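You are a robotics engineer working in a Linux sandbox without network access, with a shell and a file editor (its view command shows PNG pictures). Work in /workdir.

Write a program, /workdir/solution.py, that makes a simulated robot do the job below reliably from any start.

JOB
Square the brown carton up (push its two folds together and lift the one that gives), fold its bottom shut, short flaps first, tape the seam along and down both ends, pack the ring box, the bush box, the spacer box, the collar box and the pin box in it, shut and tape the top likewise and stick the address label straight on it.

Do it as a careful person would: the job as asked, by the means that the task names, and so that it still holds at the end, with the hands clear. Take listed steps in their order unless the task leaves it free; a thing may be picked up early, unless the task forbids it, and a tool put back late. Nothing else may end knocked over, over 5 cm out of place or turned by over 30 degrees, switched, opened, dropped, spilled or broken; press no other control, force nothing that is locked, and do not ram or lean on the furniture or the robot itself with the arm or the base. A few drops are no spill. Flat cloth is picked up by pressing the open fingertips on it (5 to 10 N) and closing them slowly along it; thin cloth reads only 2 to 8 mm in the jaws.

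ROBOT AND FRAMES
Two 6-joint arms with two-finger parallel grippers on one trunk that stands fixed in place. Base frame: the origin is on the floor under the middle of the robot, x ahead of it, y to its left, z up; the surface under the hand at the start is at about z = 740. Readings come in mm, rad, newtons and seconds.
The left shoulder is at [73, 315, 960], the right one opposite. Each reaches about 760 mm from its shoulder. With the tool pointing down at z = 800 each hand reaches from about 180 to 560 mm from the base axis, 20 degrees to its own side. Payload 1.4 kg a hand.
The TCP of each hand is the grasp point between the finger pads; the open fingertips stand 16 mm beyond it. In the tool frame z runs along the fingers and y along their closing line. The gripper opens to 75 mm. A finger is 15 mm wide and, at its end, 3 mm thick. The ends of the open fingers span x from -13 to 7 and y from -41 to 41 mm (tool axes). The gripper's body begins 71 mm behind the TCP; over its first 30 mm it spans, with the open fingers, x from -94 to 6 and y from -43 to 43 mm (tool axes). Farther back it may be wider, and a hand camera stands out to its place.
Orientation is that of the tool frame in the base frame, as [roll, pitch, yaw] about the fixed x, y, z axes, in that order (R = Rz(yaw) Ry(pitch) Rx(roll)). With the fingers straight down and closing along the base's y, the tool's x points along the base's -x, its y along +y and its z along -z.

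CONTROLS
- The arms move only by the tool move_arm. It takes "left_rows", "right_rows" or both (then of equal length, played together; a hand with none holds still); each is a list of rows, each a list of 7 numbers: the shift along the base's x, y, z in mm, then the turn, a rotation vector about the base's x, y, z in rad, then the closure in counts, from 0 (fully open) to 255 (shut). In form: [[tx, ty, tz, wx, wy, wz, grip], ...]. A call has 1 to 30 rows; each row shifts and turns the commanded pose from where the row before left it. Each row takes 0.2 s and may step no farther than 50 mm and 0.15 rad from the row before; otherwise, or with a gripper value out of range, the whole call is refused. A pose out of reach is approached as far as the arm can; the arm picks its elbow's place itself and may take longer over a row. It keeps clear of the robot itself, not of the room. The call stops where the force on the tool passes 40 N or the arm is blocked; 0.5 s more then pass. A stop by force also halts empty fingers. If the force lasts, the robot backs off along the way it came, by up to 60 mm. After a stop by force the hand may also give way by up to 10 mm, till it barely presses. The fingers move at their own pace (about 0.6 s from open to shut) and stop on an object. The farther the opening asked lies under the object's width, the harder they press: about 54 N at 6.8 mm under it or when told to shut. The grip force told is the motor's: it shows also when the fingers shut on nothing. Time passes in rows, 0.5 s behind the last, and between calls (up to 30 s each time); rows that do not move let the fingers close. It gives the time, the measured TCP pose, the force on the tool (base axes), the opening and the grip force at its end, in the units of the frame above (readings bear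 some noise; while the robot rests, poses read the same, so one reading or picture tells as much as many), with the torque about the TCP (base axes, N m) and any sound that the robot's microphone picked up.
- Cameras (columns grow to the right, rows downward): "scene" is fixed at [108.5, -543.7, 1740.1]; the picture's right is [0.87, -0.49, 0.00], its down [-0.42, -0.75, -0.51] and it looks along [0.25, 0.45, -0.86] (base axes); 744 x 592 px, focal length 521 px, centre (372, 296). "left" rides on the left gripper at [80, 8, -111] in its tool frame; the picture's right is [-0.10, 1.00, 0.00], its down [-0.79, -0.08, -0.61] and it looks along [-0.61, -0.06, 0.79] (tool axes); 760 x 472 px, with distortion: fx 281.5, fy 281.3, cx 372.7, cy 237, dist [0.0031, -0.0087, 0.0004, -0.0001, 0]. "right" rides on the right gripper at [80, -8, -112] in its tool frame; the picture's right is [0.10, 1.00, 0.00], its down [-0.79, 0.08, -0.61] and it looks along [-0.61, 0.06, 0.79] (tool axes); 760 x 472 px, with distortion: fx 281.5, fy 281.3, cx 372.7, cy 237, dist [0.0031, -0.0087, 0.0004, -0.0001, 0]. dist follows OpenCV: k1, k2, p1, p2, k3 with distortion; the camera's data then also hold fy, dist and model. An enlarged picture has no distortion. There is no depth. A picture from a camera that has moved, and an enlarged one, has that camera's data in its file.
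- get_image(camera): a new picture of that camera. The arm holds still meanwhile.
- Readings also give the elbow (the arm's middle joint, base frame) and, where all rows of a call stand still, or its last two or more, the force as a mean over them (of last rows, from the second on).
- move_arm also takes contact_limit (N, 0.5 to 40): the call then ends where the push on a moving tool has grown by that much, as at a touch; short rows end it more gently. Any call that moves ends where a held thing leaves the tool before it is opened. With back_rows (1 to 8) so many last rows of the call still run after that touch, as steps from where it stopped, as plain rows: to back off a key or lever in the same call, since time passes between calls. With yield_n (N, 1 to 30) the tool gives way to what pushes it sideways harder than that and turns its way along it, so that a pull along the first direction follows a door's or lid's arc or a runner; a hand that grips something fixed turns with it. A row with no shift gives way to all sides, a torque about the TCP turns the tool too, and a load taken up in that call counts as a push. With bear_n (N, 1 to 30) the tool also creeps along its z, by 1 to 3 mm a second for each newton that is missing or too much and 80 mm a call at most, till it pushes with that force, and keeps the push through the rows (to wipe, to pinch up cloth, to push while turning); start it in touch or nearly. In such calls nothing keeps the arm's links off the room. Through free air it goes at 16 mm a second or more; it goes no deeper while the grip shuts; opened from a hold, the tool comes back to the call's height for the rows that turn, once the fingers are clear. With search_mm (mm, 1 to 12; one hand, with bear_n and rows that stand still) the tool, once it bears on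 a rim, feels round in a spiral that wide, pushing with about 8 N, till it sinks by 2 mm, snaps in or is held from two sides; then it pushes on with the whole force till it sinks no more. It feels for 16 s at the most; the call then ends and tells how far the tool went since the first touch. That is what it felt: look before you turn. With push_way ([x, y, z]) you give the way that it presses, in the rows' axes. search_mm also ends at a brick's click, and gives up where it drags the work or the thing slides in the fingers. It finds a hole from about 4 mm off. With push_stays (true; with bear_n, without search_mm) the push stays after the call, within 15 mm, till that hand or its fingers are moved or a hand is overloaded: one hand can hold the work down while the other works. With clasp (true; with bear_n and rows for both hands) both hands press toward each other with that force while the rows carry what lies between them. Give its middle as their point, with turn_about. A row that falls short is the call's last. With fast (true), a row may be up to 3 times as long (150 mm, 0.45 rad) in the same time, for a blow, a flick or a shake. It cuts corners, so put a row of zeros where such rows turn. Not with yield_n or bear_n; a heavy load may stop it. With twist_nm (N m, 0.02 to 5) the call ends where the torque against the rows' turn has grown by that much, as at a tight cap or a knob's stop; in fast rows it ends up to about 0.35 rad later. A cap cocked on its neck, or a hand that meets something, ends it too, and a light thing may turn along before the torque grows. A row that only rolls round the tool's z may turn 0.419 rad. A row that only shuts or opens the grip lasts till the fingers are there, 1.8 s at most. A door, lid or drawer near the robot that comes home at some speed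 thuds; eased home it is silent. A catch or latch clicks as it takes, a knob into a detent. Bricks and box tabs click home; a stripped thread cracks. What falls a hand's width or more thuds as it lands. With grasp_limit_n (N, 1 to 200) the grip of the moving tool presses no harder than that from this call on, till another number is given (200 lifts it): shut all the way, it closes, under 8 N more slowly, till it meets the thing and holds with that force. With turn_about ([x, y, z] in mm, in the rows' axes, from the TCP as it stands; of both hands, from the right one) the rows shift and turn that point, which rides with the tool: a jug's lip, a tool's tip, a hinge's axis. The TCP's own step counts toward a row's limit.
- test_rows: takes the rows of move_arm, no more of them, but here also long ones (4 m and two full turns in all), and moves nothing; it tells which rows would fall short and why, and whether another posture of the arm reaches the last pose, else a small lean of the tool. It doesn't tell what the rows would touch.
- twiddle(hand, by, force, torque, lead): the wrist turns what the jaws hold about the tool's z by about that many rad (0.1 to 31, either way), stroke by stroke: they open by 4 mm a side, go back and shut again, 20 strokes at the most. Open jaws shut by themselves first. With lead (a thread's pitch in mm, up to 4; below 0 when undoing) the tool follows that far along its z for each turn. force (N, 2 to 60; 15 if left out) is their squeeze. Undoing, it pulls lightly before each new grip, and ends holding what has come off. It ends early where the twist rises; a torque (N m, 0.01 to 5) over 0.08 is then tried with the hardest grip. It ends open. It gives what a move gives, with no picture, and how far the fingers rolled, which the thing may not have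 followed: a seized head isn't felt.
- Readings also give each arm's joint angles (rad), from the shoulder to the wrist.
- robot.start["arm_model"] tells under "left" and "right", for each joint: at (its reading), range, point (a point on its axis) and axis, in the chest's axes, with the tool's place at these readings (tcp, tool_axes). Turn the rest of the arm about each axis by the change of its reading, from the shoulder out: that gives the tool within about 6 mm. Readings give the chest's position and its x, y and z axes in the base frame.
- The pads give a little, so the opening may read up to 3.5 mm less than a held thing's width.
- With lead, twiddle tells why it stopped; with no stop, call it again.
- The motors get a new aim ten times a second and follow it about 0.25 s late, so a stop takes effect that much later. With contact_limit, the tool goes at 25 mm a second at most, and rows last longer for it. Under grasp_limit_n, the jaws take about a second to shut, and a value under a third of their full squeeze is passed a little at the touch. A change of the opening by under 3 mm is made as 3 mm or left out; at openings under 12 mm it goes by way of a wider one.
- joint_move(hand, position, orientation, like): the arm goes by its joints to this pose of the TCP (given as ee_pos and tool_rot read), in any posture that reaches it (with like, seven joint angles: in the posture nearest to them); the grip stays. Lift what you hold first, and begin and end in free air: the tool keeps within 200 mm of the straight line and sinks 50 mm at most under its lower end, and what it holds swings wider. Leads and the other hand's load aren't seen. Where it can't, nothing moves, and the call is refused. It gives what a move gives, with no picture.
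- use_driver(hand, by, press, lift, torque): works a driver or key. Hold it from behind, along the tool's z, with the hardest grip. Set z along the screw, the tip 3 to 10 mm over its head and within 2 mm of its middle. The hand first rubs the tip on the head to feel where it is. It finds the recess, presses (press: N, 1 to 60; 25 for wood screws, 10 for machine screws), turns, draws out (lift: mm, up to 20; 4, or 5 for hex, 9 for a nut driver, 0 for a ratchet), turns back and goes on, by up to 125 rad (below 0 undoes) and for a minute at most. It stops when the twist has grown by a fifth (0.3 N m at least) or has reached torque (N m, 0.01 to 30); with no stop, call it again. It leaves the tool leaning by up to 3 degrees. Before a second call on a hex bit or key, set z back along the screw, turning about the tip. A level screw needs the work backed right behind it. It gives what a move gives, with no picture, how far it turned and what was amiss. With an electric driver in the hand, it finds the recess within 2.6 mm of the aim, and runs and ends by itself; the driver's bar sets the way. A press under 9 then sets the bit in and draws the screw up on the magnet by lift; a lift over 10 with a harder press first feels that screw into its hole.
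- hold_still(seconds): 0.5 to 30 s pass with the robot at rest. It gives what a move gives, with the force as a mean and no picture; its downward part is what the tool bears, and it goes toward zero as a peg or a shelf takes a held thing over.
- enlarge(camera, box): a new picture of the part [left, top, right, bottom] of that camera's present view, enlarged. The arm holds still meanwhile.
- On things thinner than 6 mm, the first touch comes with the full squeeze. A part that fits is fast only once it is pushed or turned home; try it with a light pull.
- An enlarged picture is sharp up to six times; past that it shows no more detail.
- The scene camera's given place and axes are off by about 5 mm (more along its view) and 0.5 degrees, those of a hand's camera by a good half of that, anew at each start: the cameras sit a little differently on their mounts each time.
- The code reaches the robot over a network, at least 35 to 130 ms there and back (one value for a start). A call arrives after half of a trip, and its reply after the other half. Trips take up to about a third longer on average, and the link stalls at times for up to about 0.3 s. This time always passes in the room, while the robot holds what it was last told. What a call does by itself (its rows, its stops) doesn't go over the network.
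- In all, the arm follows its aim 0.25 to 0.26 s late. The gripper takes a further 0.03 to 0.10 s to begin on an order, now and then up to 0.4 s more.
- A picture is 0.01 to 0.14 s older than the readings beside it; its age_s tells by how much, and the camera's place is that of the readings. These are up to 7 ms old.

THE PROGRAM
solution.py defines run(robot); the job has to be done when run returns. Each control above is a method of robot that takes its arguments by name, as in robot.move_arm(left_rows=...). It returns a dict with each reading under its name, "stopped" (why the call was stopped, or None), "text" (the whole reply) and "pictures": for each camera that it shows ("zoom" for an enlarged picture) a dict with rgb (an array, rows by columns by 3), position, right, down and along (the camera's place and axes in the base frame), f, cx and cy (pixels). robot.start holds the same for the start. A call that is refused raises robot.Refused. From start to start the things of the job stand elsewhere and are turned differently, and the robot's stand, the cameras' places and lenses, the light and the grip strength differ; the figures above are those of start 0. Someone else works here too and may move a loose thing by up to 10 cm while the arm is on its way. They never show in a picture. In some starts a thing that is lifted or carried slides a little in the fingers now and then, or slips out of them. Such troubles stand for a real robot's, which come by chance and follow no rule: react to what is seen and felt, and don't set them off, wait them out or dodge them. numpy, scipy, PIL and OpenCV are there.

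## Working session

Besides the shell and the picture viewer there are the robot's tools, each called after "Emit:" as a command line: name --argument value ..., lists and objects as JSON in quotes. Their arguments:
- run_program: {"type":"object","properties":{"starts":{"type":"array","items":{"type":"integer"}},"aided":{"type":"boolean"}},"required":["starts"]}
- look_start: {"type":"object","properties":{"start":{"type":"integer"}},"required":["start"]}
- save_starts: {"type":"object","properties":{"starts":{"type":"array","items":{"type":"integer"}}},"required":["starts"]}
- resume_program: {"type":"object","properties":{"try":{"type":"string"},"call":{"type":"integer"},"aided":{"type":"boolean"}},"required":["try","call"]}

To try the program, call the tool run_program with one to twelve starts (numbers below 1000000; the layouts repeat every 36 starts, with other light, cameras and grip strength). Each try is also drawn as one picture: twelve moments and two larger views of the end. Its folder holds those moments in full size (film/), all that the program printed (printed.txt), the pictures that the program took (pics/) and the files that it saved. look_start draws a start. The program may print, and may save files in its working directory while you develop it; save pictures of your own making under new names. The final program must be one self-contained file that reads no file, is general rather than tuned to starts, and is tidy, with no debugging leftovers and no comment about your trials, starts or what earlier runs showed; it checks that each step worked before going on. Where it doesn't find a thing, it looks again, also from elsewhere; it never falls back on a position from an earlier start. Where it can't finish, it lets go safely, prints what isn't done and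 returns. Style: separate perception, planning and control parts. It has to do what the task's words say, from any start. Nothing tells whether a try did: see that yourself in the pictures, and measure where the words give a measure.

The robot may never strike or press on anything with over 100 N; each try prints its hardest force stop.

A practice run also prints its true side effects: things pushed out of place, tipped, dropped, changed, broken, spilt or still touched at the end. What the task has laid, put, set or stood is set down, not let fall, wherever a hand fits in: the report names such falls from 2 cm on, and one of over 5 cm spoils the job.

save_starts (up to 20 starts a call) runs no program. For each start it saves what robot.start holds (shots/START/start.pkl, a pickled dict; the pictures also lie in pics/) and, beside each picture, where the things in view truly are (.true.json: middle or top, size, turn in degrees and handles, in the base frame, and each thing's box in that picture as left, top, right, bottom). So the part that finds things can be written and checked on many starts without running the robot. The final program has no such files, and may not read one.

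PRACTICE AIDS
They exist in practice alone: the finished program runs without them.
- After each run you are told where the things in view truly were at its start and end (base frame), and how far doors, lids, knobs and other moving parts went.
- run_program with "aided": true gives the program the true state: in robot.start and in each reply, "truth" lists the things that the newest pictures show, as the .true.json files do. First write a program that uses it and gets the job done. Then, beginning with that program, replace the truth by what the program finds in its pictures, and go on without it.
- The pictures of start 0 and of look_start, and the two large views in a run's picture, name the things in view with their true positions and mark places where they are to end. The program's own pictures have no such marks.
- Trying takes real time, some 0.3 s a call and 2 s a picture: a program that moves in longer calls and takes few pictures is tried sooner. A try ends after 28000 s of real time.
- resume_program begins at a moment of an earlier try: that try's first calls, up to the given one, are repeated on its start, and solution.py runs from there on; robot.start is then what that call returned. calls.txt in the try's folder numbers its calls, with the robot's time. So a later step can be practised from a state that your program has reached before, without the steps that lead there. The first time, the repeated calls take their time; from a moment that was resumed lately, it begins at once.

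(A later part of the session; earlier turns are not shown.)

View /workdir/view/a.png

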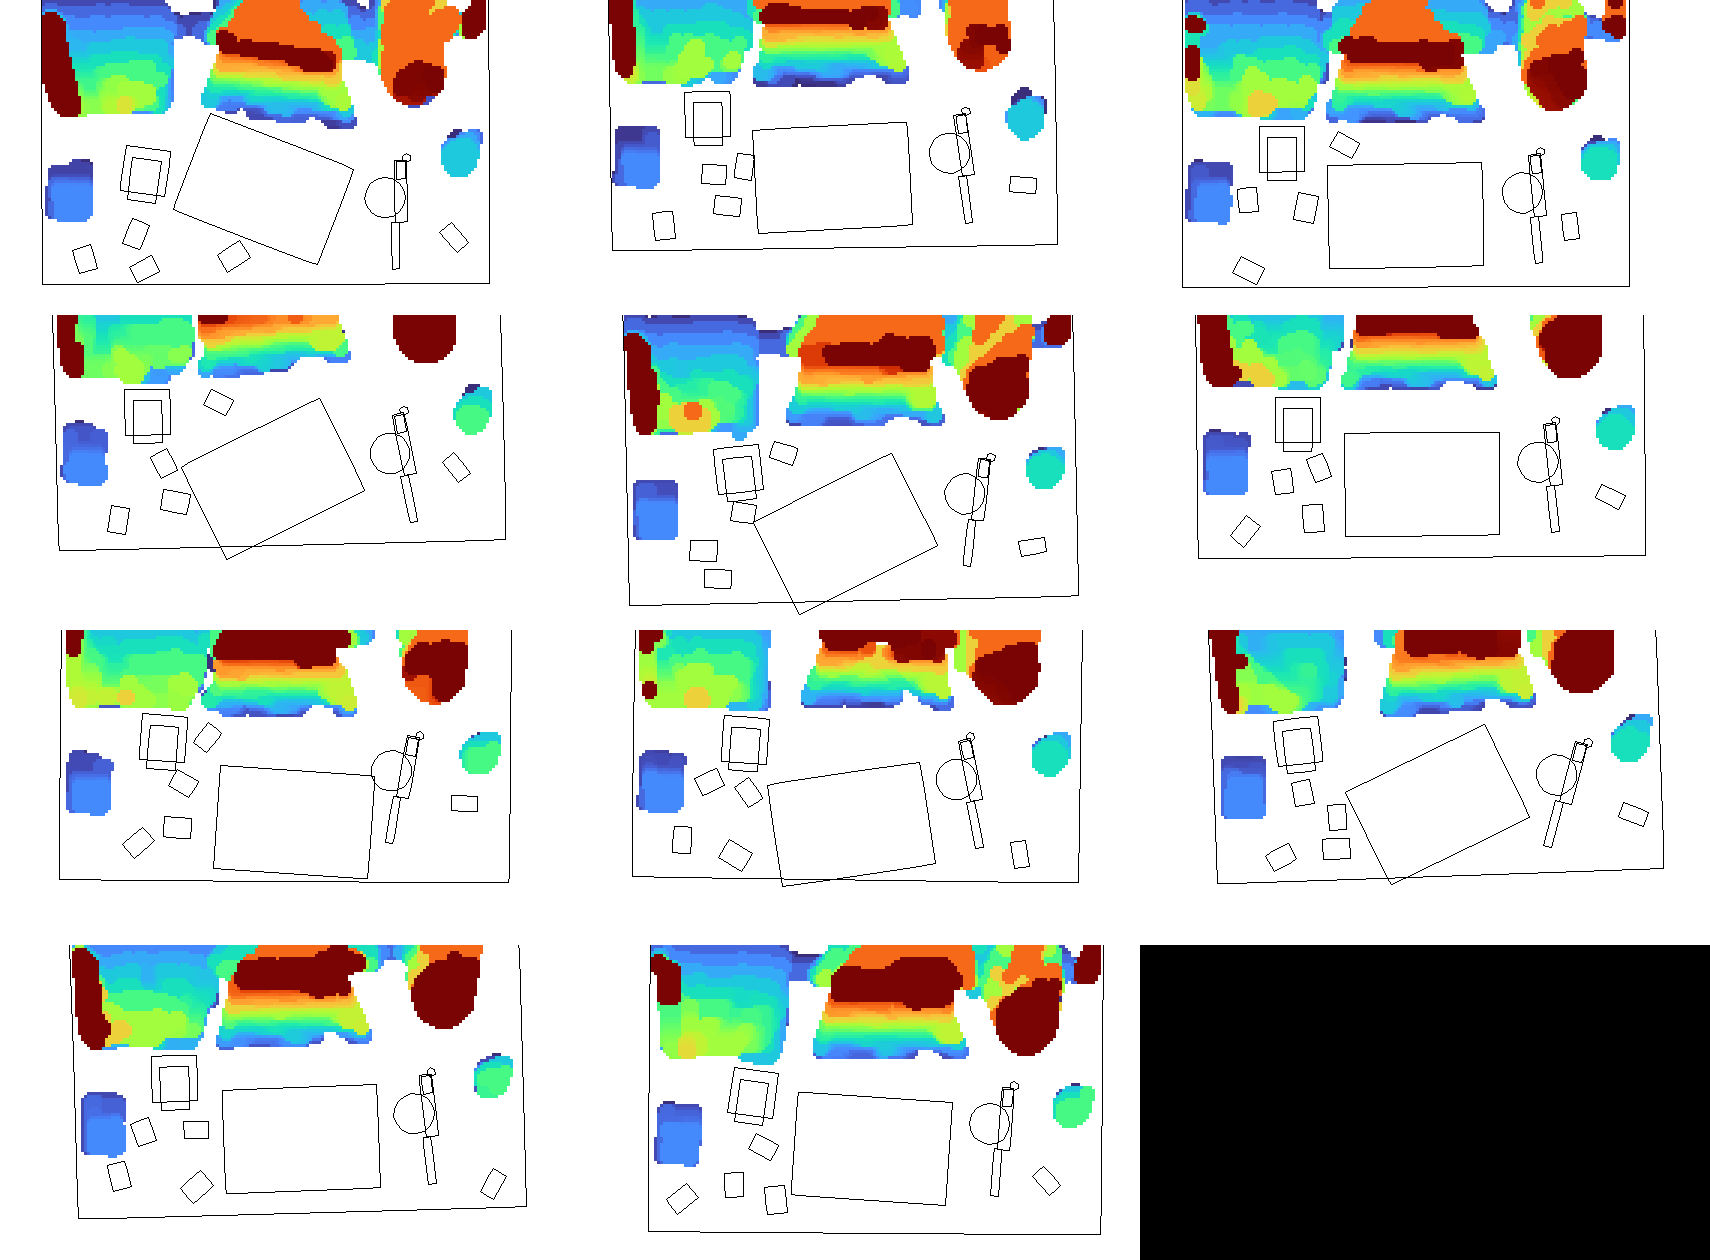

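```bash
cd /workdir; ls; wc -l src/*.py dev/*.py; ls runs | tail -8; ls runs/062_start13/pics | head -50
```

```text
dev
pics
runs
shots
solution.py
src
start0
view
   183 src/10_geom.py
   246 src/15_shapes.py
   182 src/20_views.py
   209 src/22_fitting.py
   143 src/24_things.py
    72 src/26_carton.py
    30 src/28_world.py
   139 src/30_plan.py
   239 src/32_carton_plan.py
   217 src/34_table_plan.py
   253 src/40_ctrl.py
   110 src/50_moves.py
   162 src/55_eyes.py
   378 src/60_skills.py
   310 src/70_job.py
    50 dev/ba.py
    44 dev/ba2.py
    61 dev/ba3.py
     7 dev/ba4.py
    32 dev/ba5.py
   111 dev/base.py
    11 dev/build.py
   130 dev/dev.py
    24 dev/e1.py
    42 dev/e10.py
    10 dev/e11.py
    23 dev/e2.py
    12 dev/e3.py
    16 dev/e4.py
    16 dev/e5.py
    13 dev/e6.py
    33 dev/e7.py
    39 dev/e8.py
    42 dev/e9.py
    18 dev/kin0.py
     5 dev/last.py
    31 dev/lay.py
    33 dev/lib.py
    24 dev/mont.py
    20 dev/rect.py
    14 dev/summ.py
    34 dev/surv.py
    13 dev/t1.py
    22 dev/t10.py
     9 dev/t11.py
     6 dev/t12.py
    21 dev/t13.py
    24 dev/t14.py
     8 dev/t15.py
     9 dev/t16.py
     8 dev/t17.py
    12 dev/t18.py
    36 dev/t19.py
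    17 dev/t2.py
    23 dev/t20.py
    15 dev/t21.py
     9 dev/t22.py
    18 dev/t23.py
     5 dev/t24.py
    17 dev/t25.py
    14 dev/t26.py
     4 dev/t3.py
     5 dev/t4.py
    14 dev/t5.py
     6 dev/t6.py
    17 dev/t7.py
     4 dev/t8.py
     4 dev/t9.py
     9 dev/t_kin.py
     9 dev/worlds.py
  4126 total
061_start20
061_start21
061_start22
061_start23
062_start0
062_start1
062_start13
062_start6
000_left.json
000_left.png
000_right.json
000_right.png
000_scene.json
000_scene.png
006_left.json
006_left.png
007_right.json
007_right.png
010_left.json
010_left.png
011_right.json
011_right.png
015_left.json
015_left.png
016_right.json
016_right.png
020_left.json
020_left.png
021_right.json
021_right.png
025_left.json
025_left.png
026_right.json
026_right.png
030_left.json
030_left.png
031_right.json
031_right.png
034_left.json
034_left.png
035_right.json
035_right.png
039_left.json
039_left.png
040_right.json
040_right.png
043_left.json
043_left.png
044_right.json
044_right.png
048_left.json
048_left.png
049_right.json
049_right.png
053_left.json
053_left.png
054_right.json
054_right.png
```

```bash
cd /workdir; cat src/10_geom.py src/15_shapes.py src/20_views.py
```

```text
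import math
from collections import namedtuple
from itertools import combinations, product

import cv2
import numpy as np
from scipy import ndimage, sparse
from scipy.optimize import least_squares
from scipy.spatial.transform import Rotation

# =============================================================================
# Geometry and arm kinematics (mm, base frame)
# =============================================================================

TABLE = 740.0
SIDE = {'left': 1.0, 'right': -1.0}
OTHER = {'left': 'right', 'right': 'left'}
rad, deg = math.radians, math.degrees


class Trouble(Exception):
    """A step could not be done or did not check out."""


class Stopped(Trouble):
    """The robot ended a move early."""


def vec(*values):
    return np.array(values, float)


def norm(v):
    return float(np.linalg.norm(v))


def unit(v):
    return np.asarray(v, float) / norm(v)


def sin(degrees):
    return math.sin(rad(degrees))


def cos(degrees):
    return math.cos(rad(degrees))


def wrap(angle, period=360.0):
    return (angle + period / 2) % period - period / 2


def rot_x(degrees):
    c, s = cos(degrees), sin(degrees)
    return np.array([[1, 0, 0], [0, c, -s], [0, s, c]])


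def rot_y(degrees):
    c, s = cos(degrees), sin(degrees)
    return np.array([[c, 0, s], [0, 1, 0], [-s, 0, c]])


def rot_z(degrees):
    c, s = cos(degrees), sin(degrees)
    return np.array([[c, -s, 0], [s, c, 0], [0, 0, 1]])


def to_rotvec(R):
    return Rotation.from_matrix(R).as_rotvec()


def from_rotvec(w):
    return Rotation.from_rotvec(w).as_matrix()


def axes(z, x):
    """The rotation whose z is the given way and whose x is nearest to the other."""
    z = unit(z)
    x = unit(np.asarray(x, float) - z * (np.asarray(x, float) @ z))
    return np.column_stack([x, np.cross(z, x), z])


DOWN = np.diag([-1.0, 1.0, -1.0])
UP = vec(0, 0, 1)


class Pose(namedtuple('Pose', 'p R')):
    """A rigid frame: origin p and axes R."""

    def __matmul__(self, other):
        return Pose(self.p + self.R @ other.p, self.R @ other.R)

    def at(self, *point):
        """Local point(s) in the outer frame."""
        local = np.asarray(point if len(point) == 3 else point[0], float)
        return self.p + local @ self.R.T

    def local(self, point):
        return (np.asarray(point, float) - self.p) @ self.R

    def inverse(self):
        return Pose(-self.R.T @ self.p, self.R.T)

    def shifted(self, *shift):
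        return Pose(self.p + np.asarray(shift if len(shift) == 3 else shift[0], float), self.R)

    def backed(self, distance):
        return Pose(self.p - distance * self.R[:, 2], self.R)

    def toward(self, other, share):
        turn = to_rotvec(other.R @ self.R.T)
        return Pose(self.p + share * (other.p - self.p), from_rotvec(share * turn) @ self.R)

    def gap(self, other):
        """Distance (mm) and angle (degrees) to another frame."""
        return norm(other.p - self.p), deg(norm(to_rotvec(other.R @ self.R.T)))

    @property
    def yaw(self):
        return deg(math.atan2(self.R[1, 0], self.R[0, 0]))


def flat_pose(x, y, yaw, z=TABLE):
    return Pose(vec(x, y, z), rot_z(yaw))


def placed(point, R, tool_point):
    """The tool pose with axes R that has its own tool_point at point."""
    return Pose(np.asarray(point, float) - R @ np.asarray(tool_point, float), R)


LIMITS = np.degrees([[-2.58, 3.02], [-1.536, 2.059], [0.035, 3.054],
                     [-1.536, 1.536], [0.035, 3.107], [-2.059, 2.059]])
UPPER_ARM, FOREARM, WRIST = 264.0, vec(245, 0, 60), 74.0
WRIST_TO_TCP = vec(44, 0, 166.3)
TOOL_AT_ZERO = np.array([[0, 0, 1.0], [0, 1, 0], [-1, 0, 0]])


def arm_links(hand, q):
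    """Frames of the upper arm, forearm, wrist link, wrist and tool for joint angles in degrees."""
    s = SIDE[hand]
    R = rot_z(-s * q[0])
    upper = Pose(vec(60, 300 * s, 960) + 20 * R[:, 0], R @ rot_y(q[1]))
    fore = Pose(upper.at(0, 0, UPPER_ARM), upper.R @ rot_y(q[2] - 90))
    link = Pose(fore.at(FOREARM), fore.R @ rot_y(q[3]))
    wrist = Pose(link.at(WRIST, 0, 0), link.R @ rot_z(s * (q[4] - 90)))
    R = wrist.R @ rot_x(-s * q[5]) @ TOOL_AT_ZERO
    return upper, fore, link, wrist, Pose(wrist.p + R @ WRIST_TO_TCP, R)


def tool_pose(hand, q):
    return arm_links(hand, q)[-1]


def solve_arm(hand, pose):
    """Joint angles for a tool pose and the margin to the nearest limit, below 0 if out of reach."""
    s = SIDE[hand]
    wrist = pose.p - pose.R @ WRIST_TO_TCP - vec(60, 300 * s, 960)
    swing = deg(math.atan2(wrist[1], wrist[0]))
    wrist = rot_z(-swing) @ wrist - vec(20, 0, 0)
    R = rot_z(-swing) @ pose.R
    sideways = deg(math.asin(min(1.0, max(-1.0, R[1, 2]))))
    pitch = deg(math.atan2(-R[2, 2], R[0, 2]))
    pitch += 360 if pitch < -115 else 0
    rest = (rot_y(pitch) @ rot_z(sideways)).T @ R @ TOOL_AT_ZERO.T
    roll = deg(math.atan2(rest[2, 1], rest[1, 1]))
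    joint = wrist - WRIST * vec(cos(pitch), 0, -sin(pitch))
    span, fore = math.hypot(joint[0], joint[2]), norm(FOREARM)
    bend = deg(math.acos(min(1.0, max(-1.0, (span ** 2 - UPPER_ARM ** 2 - fore ** 2) / (2 * UPPER_ARM * fore)))))
    lift = deg(math.atan2(joint[0], joint[2]) - math.atan2(fore * sin(bend), UPPER_ARM + fore * cos(bend)))
    elbow = bend + deg(math.atan2(FOREARM[2], FOREARM[0]))
    q = vec(-s * swing, lift, elbow, pitch + 90 - lift - elbow, s * sideways + 90, -s * roll)
    return q, min((q - LIMITS[:, 0]).min(), (LIMITS[:, 1] - q).min(), (UPPER_ARM + fore - span) / 1.5)


def jacobian(hand, q):
    """Tool motion (m, rad) for each radian of each joint."""
    s = SIDE[hand]
    upper, fore, link, wrist, tool = arm_links(hand, q)
    ways = [-s * UP, upper.R[:, 1], fore.R[:, 1], link.R[:, 1], s * link.R[:, 2], -s * wrist.R[:, 0]]
    points = [vec(60, 300 * s, 0), upper.p, fore.p, link.p, wrist.p, wrist.p]
    return np.array([np.r_[np.cross(w, tool.p - p) / 1000, w] for w, p in zip(ways, points)]).T



# =============================================================================
# Shapes: the arms as points, things as blocks and drums
# =============================================================================

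CORNERS = np.array(list(product((-1.0, 1.0), repeat=3)))


class Block(namedtuple('Block', 'pose half')):
    def distance(self, points):
        d = np.abs(self.pose.local(points)) - self.half
        return np.linalg.norm(np.maximum(d, 0), axis=-1) + np.minimum(d.max(axis=-1), 0)

    @property
    def reach(self):
        return norm(self.half)

    @property
    def corners(self):
        return self.pose.at(CORNERS * self.half)

    def points(self, step=16.0):
        return self.pose.at(shell(-self.half, self.half, step))


class Drum(namedtuple('Drum', 'pose radius half')):
    def distance(self, points):
        p = self.pose.local(points)
        d = np.stack([np.hypot(p[..., 0], p[..., 1]) - self.radius, np.abs(p[..., 2]) - self.half], axis=-1)
        return np.linalg.norm(np.maximum(d, 0), axis=-1) + np.minimum(d.max(axis=-1), 0)

    @property
    def reach(self):
        return math.hypot(self.radius, self.half)

    @property
    def corners(self):
        return self.points(30.0)

    def points(self, step=16.0):
        count = max(6, int(2 * math.pi * self.radius / step))
        return self.pose.at(np.vstack([ring((0, 0, z), self.radius, count)
                                       for z in np.linspace(-self.half, self.half, int(2 * self.half / step) + 2)]))


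class Relief:
    """Things of unknown shape, as heights over a grid of cells."""

    def __init__(self, corner, cell, heights):
        self.corner, self.cell, self.heights = corner, cell, heights
        empty = heights[..., None] <= cell * np.arange(60)
        self.field = cell * (ndimage.distance_transform_edt(empty) - ndimage.distance_transform_edt(~empty) - empty + 0.5)
        self.pose, self.reach = Pose(corner, np.eye(3)), math.inf

    def distance(self, points):
        return ndimage.map_coordinates(self.field, ((points - self.corner) / self.cell).T, order=1, mode='nearest').T


def block(pose, low, high):
    low, high = vec(*low), vec(*high)
    return Block(Pose(pose.at((low + high) / 2), pose.R), np.abs(high - low) / 2)


def drum(pose, centre, radius, half):
    return Drum(Pose(pose.at(centre), pose.R), radius, half)


def shell(low, high, step=16.0):
    """Points on the faces of a box."""
    ticks = [np.linspace(a, b, int(math.ceil(abs(b - a) / step)) + 1) for a, b in zip(low, high)]
    grid = np.stack(np.meshgrid(*ticks, indexing='ij'), axis=-1).reshape(-1, 3)
    return grid[(np.isclose(grid, low) | np.isclose(grid, high)).any(axis=1)]


def ring(centre, radius, count=12):
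    a = np.linspace(0, 2 * math.pi, count, endpoint=False)
    return np.asarray(centre, float) + radius * np.column_stack([np.cos(a), np.sin(a), 0 * a])


def seen_from(frame, solids):
    return [solid._replace(pose=frame.inverse() @ solid.pose) for solid in solids]


def points_of(solids, step=16.0):
    return np.vstack([solid.points(step) for solid in solids])


def clearance(points, solids, far=80.0):
    """Least distance of the points from the solids; no more than far."""
    low, high = points.min(axis=0), points.max(axis=0)
    for solid in solids:
        if norm(solid.pose.p - np.clip(solid.pose.p, low, high)) - solid.reach < far:
            far = min(far, float(solid.distance(points).min()))
    return far


ORIGIN = Pose(np.zeros(3), np.eye(3))
STAND = [block(ORIGIN, (-70, -430, 792), (170, 430, 852)), drum(ORIGIN, (-20, 0, 1200), 45, 400)]
TIP = vec(0, 0, 16)
FINGER_SECTIONS = ((16, -9, 3), (8, -17, 5.5), (0, -25, 8), (-10, -35, 11), (-20, -45, 15),
                   (-30, -57, 19), (-40, -75, 23), (-52, -97, 23))        # z, least x, thickness
FINGER = np.vstack([shell((x, 0, z), (6, t, z), 14.0) for z, x, t in FINGER_SECTIONS])


def palm_solids(tool):
    return [block(tool, (-97, -43, -82), (5, 43, -55)), block(tool, (0, -8, -126), (66, 8, -112)),
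            block(tool, (66, -20, -132), (98, 20, -102)), drum(tool, (-44, 0, -140), 32, 58)]


def link_solids(links):
    upper, fore, link = links[:3]
    return [block(link, (WRIST - 36, -30, 25), (WRIST + 36, 30, 95)), block(fore, (0, -32, 25), (275, 32, 95)),
            block(upper, (-32, -36, -30), (32, 36, 295))]


PALM = points_of(palm_solids(ORIGIN), 20.0)
LINK_POINTS = [solid.points(34.0) for solid in link_solids([ORIGIN] * 3)]


def finger_points(gap):
    finger = FINGER + (0, gap / 2, 0)
    return [finger, finger * (1, -1, 1)]


def hand_points(gap):
    """The gripper and its camera in the tool frame."""
    return np.vstack(finger_points(gap) + [PALM])


def arm_points(hand, q, on_tool):
    """The whole arm in the base frame, with on_tool as the points that ride on the tool."""
    upper, fore, link, _, tool = arm_links(hand, q)
    return np.vstack([tool.at(on_tool)] + [frame.at(points) for frame, points in zip((link, fore, upper), LINK_POINTS)])


def arm_solids(hand, q, gap):
    links = arm_links(hand, q)
    fingers = [block(links[-1], (x, side * gap / 2, top), (6, side * (gap / 2 + thick), end))
               for top, end, x, thick in ((-5, 16, -24, 8), (-30, -5, -52, 17), (-55, -30, -92, 23))
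               for side in (1, -1)]
    return link_solids(links) + palm_solids(links[-1]) + fingers


# ----------------------------------------------------------------------------- the things of the job

LENGTH, WIDTH, DEPTH, FLAP, CARD = 240.0, 170.0, 101.0, 86.0, 3.7
ENDS, SIDES = ('left', 'right'), ('near', 'far')
FLAP_TURN = {'far': 0, 'left': 90, 'near': 180, 'right': 270}
SHUT_FLAPS = dict.fromkeys(FLAP_TURN, 90.0)
STRAIGHT_FLAPS = dict.fromkeys(FLAP_TURN, 0.0)


class Carton(namedtuple('Carton', 'pose upper lower shear')):
    """The opened carton. Its frame lies amid the walls: x across, y along, z toward the upper flaps.

    A flap's angle is 0 in line with its wall and 90 when shut; shear is how far the walls are from square."""

    def panels(self):
        """Walls and flaps by name."""
        out = {}
        for name, turn in FLAP_TURN.items():
            if name in ENDS:
                wall, half = Pose(rot_z(turn) @ vec(LENGTH / 2 + 0.8, 0, 0), rot_z(turn + self.shear)), WIDTH / 2
            else:
                wall, half = Pose(rot_z(turn + self.shear) @ vec(WIDTH / 2 + 0.8, 0, 0), rot_z(turn)), LENGTH / 2
            wall = self.pose @ wall
            out[name] = block(wall, (-CARD / 2, -half - 1, -DEPTH / 2), (CARD / 2, half + 1, DEPTH / 2))
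            hinge = DEPTH / 2 - (CARD if name in ENDS else 0)
            for end, way, angles in (('upper', 1, self.upper), ('lower', -1, self.lower)):
                flap = wall @ Pose(vec(0, 0, way * hinge), rot_y(-way * angles[name]))
                out[end + ' ' + name] = block(flap, (-CARD / 2, 2 - half, 0), (CARD / 2, half - 2, way * FLAP))
        return out

    def solids(self):
        return list(self.panels().values())

    def at(self, pose):
        return self._replace(pose=pose)

    def bent(self, **angles):
        return self._replace(upper={**self.upper, **angles})

    def rested(self):
        """The same carton with its lowest point on the table."""
        low = min(panel.pose.p[2] - np.abs(panel.pose.R[2]) @ panel.half for panel in self.solids())
        return self.at(self.pose.shifted(0, 0, TABLE - low))

    @property
    def place(self):
        """Where it stands: x, y and the yaw of its length from the base's y."""
        return vec(*self.pose.p[:2], deg(math.atan2(-self.pose.R[0, 1], self.pose.R[1, 1])))

    def moved(self, place, tilt=0.0):
        """The same carton at another place, tipped forward about its length by tilt."""
        turn = rot_z(place[2]) @ rot_y(tilt) @ rot_z(-self.place[2])
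        return self.at(Pose(vec(*place[:2], TABLE), turn @ self.pose.R)).rested()

    def inverted(self):
        """The same carton, described with its lower flaps as the upper ones."""
        upper, lower = ({**angles, 'near': angles['far'], 'far': angles['near']} for angles in (self.lower, self.upper))
        return Carton(self.pose @ Pose(np.zeros(3), rot_y(180)), upper, lower, -self.shear)

    @property
    def rim(self):
        """The frame at the hinges of the upper short flaps."""
        return Pose(self.pose.at(0, 0, DEPTH / 2 - CARD), self.pose.R)

    @property
    def seam(self):
        """The frame on the shut upper flaps, x along the seam toward the left."""
        return Pose(self.pose.at(0, 0, DEPTH / 2 + CARD / 2), self.pose.R @ rot_z(90))


def raised(flat, angle):
    """The carton with its end walls raised by angle from where it lay flat; its bottom flaps are the upper ones."""
    middle = Pose(vec(0, -WIDTH / 2 * cos(angle), 0), rot_y(-90))
    return Carton(flat @ middle, STRAIGHT_FLAPS, STRAIGHT_FLAPS, angle - 90).rested()


def flat_frame(carton):
    """The frame of the wall that a lying carton rests on."""
    return flat_pose(*carton.place) @ Pose(vec(0, -WIDTH / 2 * sin(carton.shear), 0), np.eye(3))


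def flat_solids(flat):
    """The flat carton; its frame lies amid the long wall on the table, y toward the left."""
    return [block(flat, (-137, -290, 0), (137, 121, 9))]


LABEL_HALF, LABEL_HEIGHT = vec(57, 38, 0.2), TABLE + 75


def feeder_solids(label):
    return [block(label, (-35, -60, -75), (86, 60, 0)), block(label, (-57, -38, -1), (57, 38, 1))]


GUN_ROLL, ROLLER, ROLLER_RADIUS = vec(131, 26, 0), vec(235, -33, 0), 12.0
GUN_HEIGHT, GUN_WEIGHT, GUN_MIDDLE = 29.0, 4.0, vec(100, 15, 0)


def gun_solids(gun):
    """The tape gun; its frame lies amid the handle, x toward the head, y toward the roll."""
    return [block(gun, (-60, -10, -18), (65, 10, 18)), drum(gun, GUN_ROLL, 54, 27),
            drum(gun, ROLLER, ROLLER_RADIUS, 28), block(gun, (65, -32, -29), (230, 0, -25)),
            block(gun, (180, -30, -25), (226, -5, 25))]


# =============================================================================
# Perception: pictures, and where the hand cameras truly are
# =============================================================================

GRIPPER_OUTLINE = np.array([[130, 472], [130, 322], [620, 322], [620, 472]])      # its body, in pixels


class View:
    """An undistorted picture of a hand's camera."""

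    def __init__(self, hand, picture, read, bend, gap):
        self.hand, self.gap = hand, gap
        self.read, self.bend = read, bend       # joint readings, and the joints' known give
        self.f, self.centre = picture['f'], vec(picture['cx'], picture['cy']) - 0.5
        lens = np.array([[self.f, 0, self.centre[0]], [0, picture.get('fy', self.f), self.centre[1]], [0, 0, 1]])
        pinhole = np.array([[self.f, 0, self.centre[0]], [0, self.f, self.centre[1]], [0, 0, 1]])
        rgb = np.asarray(picture['rgb'], np.uint8)
        maps = cv2.initUndistortRectifyMap(lens, vec(*picture.get('dist', [0] * 5)), None, pinhole,
                                           rgb.shape[1::-1], cv2.CV_32FC1)
        self.rgb = cv2.remap(rgb, *maps, cv2.INTER_CUBIC, borderMode=cv2.BORDER_REPLICATE)
        self.pose = Pose(vec(*picture['position']), axes(picture['along'], picture['right']))
        self.mount = tool_pose(hand, read).inverse() @ self.pose
        self.usable = np.zeros(rgb.shape[:2], np.uint8)
        self.usable[3:-3, 3:-3] = 1
        cv2.fillPoly(self.usable, [GRIPPER_OUTLINE], 0)
        for finger in finger_points(gap):
            outline = cv2.convexHull(np.int32(self.project(tool_pose(hand, read).at(finger))))
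            cv2.fillPoly(self.usable, [outline], 0)
            cv2.polylines(self.usable, [outline], True, 0, 16)
        self.tints = self.shades = None
        self.arms = []      # the other arm, which may stand in the way

    def project(self, points):
        """Pixels of the points; those behind the camera fall far outside."""
        local = self.pose.local(points)
        depth = local[..., 2:]
        return np.where(depth > 5, self.centre + self.f * local[..., :2] / np.maximum(depth, 5), -1e4)

    def rays(self, pixels):
        flat = (np.asarray(pixels, float) - self.centre) / self.f
        return np.concatenate([flat, np.ones_like(flat[..., :1])], axis=-1) @ self.pose.R.T

    def on_level(self, pixels, z):
        rays = self.rays(pixels)
        return self.pose.p + rays * (z - self.pose.p[2]) / np.minimum(rays[..., 2:], -1e-6)

    def shows(self, pixels):
        return sample(self.usable, pixels, cv2.INTER_NEAREST) > 0


def sample(image, pixels, how=cv2.INTER_LINEAR):
    """The image's values at pixels given in an array of any shape; 0 outside."""
    flat = np.asarray(pixels, np.float32).reshape(-1, 2)
    padded = np.zeros((-(-max(len(flat), 1) // 1024) * 1024, 2), np.float32)
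    padded[:len(flat)] = flat
    values = cv2.remap(image, padded.reshape(-1, 1024, 2), None, how)
    return values.reshape((-1,) + image.shape[2:])[:len(flat)].reshape(np.shape(pixels)[:-1] + image.shape[2:])


def features(view):
    """Places (on the plane at unit depth) and descriptors of the view's features."""
    grey = cv2.cvtColor(view.rgb, cv2.COLOR_RGB2GRAY)
    grey = cv2.convertScaleAbs(grey, alpha=230.0 / max(np.percentile(grey, 99), 60))
    points, codes = cv2.SIFT_create(2000, contrastThreshold=0.014).detectAndCompute(grey, view.usable)
    if not points:
        return np.zeros((0, 2)), np.zeros((0, 128), np.float32)
    places = (np.array([point.pt for point in points]) - 0.25 - view.centre) / view.f
    return places, np.sqrt(codes / (codes.sum(axis=1, keepdims=True) + 1e-6))


def matches(first, second):
    """Index pairs of the features that two views have in common."""
    if min(len(first[0]), len(second[0])) < 12:
        return []
    likeness = first[1] @ second[1].T
    rows, best = np.arange(len(likeness)), likeness.argmax(axis=1)
    top, mutual = likeness[rows, best].copy(), likeness.argmax(axis=0)[best] == rows
    likeness[rows, best] = 0
    kept = rows[mutual & (1 - top < 0.55 * (1 - likeness.max(axis=1)))]
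    if len(kept) < 10:
        return []
    _, fitting = cv2.findEssentialMat(first[0][kept], second[0][best[kept]], np.eye(3), cv2.RANSAC, 0.999, 0.004)
    kept = [] if fitting is None or fitting.sum() < 10 else kept[fitting.ravel() > 0]
    return [(i, best[i]) for i in kept]


def track_features(views):
    """For each sighting of a feature that three or more views show: its view, its feature and its place."""
    found = [features(view) for view in views]
    firsts = np.cumsum([0] + [len(places) for places, _ in found])
    links = np.array([(firsts[a] + i, firsts[b] + j) for a, b in combinations(range(len(views)), 2)
                      for i, j in matches(found[a], found[b])]).reshape(-1, 2)
    graph = sparse.coo_matrix((np.ones(len(links)), links.T), shape=(firsts[-1],) * 2)
    feature = sparse.csgraph.connected_components(graph, directed=False)[1]
    view = np.repeat(np.arange(len(views)), np.diff(firsts))
    _, pair, repeats = np.unique(feature * len(views) + view, return_inverse=True, return_counts=True)
    kept = repeats[pair] == 1
    kept &= np.bincount(feature, kept)[feature] >= 3
    places = np.vstack([places for places, _ in found])
    return view[kept], np.unique(feature[kept], return_inverse=True)[1], places[kept]


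class Bundle:
    """Features seen from several views, as a measure of how well the views' poses fit together."""

    def __init__(self, views):
        self.views = views
        self.view, self.feature, places = track_features(views)
        rays = np.column_stack([places, np.ones(len(places))])
        self.rays = rays / np.linalg.norm(rays, axis=1, keepdims=True)
        self.trust, self.depth = np.ones(len(rays)), np.full(len(rays), 500.0)
        self.points = self.errors = None

    def summed(self, index, values):
        total = np.zeros((index.max() + 1,) + values.shape[1:])
        np.add.at(total, index, values)
        return total

    def equations(self, tolerance):
        """Normal equations for a shift and turn of each view, with the features' points eliminated."""
        count, focal = len(self.views), self.views[0].f
        eyes = np.array([view.pose.p for view in self.views])[self.view]
        ways = np.einsum('nij,nj->ni', np.array([view.pose.R for view in self.views])[self.view], self.rays)
        across = np.eye(3) - ways[:, :, None] * ways[:, None, :]
        for _ in range(3):
            weight = across * (self.trust * (focal / self.depth / tolerance) ** 2)[:, None, None]
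            spread = np.linalg.inv(self.summed(self.feature, weight) + 1e-9 * np.eye(3))
            self.points = (spread @ self.summed(self.feature, weight @ eyes[..., None]))[..., 0]
            sight = self.points[self.feature] - eyes
            ahead = (sight * ways).sum(axis=1)
            self.depth = np.maximum(ahead, 100)
            self.errors = np.linalg.norm(sight - ways * ahead[:, None], axis=1) * focal / self.depth
            self.trust = np.where(ahead > 100, 1, 1e-3) / (1 + (self.errors / tolerance) ** 2) + 1e-6
        motion = np.concatenate([np.broadcast_to(-np.eye(3), across.shape), np.cross(np.eye(3), sight[:, None])], axis=2)
        weighted = motion.transpose(0, 2, 1) @ weight
        coupling = np.zeros((count, len(spread), 6, 3))
        coupling[self.view, self.feature] = weighted
        left, right = (part.transpose(0, 2, 1, 3).reshape(6 * count, -1) for part in (coupling @ spread, coupling))
        normal, slope = -left @ right.T, np.zeros(6 * count)
        for i in range(count):
            own, rows = self.view == i, slice(6 * i, 6 * i + 6)
            normal[rows, rows] += (weighted[own] @ motion[own]).sum(axis=0)
            slope[rows] = (weighted[own] @ sight[own][..., None]).sum(axis=0)[:, 0]
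        return normal, slope

    def sights(self):
        """The lines of sight (eye, point) to the features that three or more views agree on."""
        good = self.errors < 1.0
        good &= np.bincount(self.feature, good)[self.feature] >= 3
        return np.array([view.pose.p for view in self.views])[self.view[good]], self.points[self.feature[good]]


FAULT_SIZES = vec(1.2, 0.6, 0.7, 2, 2, 2.2, 2.2, 2.2, 2.2, 0.2, 0.2, 0.2)     # joints, camera's shift and turn
PLAY_SIZES = vec(0.05, 0.05, 0.05, 0.07, 0.07, 0.07)


def camera_pose(view, fault, play=0.0):
    """Where a view was taken from, given the faults of its arm's joints and of its camera's mount."""
    mount = Pose(view.mount.p + fault[6:9], from_rotvec(np.radians(fault[9:])) @ view.mount.R)
    return tool_pose(view.hand, view.read + view.bend + fault[:6] + play) @ mount


def calibrate(views):
    """Each hand's faults such that the views agree, and their lines of sight. The views are put right."""
    bundle, hands = Bundle(views), list(SIDE)
    sizes = np.concatenate([FAULT_SIZES] * 2 + [PLAY_SIZES] * len(views))
    values = np.zeros(len(sizes))
    for tolerance in (20, 10, 5, 3, 2, 1, 1, 0.7, 0.7, 0.7, 0.7):
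        effect = np.zeros((6 * len(views), len(values)))
        for i, view in enumerate(views):
            own, play = 12 * hands.index(view.hand) + np.arange(12), 24 + 6 * i + np.arange(6)
            view.pose = camera_pose(view, values[own], values[play])
            moved = [camera_pose(view, values[own] + step, values[play]) for step in 1e-3 * np.eye(12)]
            rates = 1e3 * np.array([np.r_[pose.p - view.pose.p, to_rotvec(pose.R @ view.pose.R.T)] for pose in moved]).T
            effect[6 * i:6 * i + 6, own], effect[6 * i:6 * i + 6, play] = rates, rates[:, :6]
        normal, slope = bundle.equations(tolerance)
        values -= np.linalg.solve(effect.T @ normal @ effect + np.diag(sizes ** -2), effect.T @ slope + values / sizes ** 2)
    if len(bundle.sights()[0]) < 400:
        raise Trouble('the pictures do not fit together')
    return {hand: values[12 * i:12 * i + 12] for i, hand in enumerate(hands)}, bundle.sights()
```

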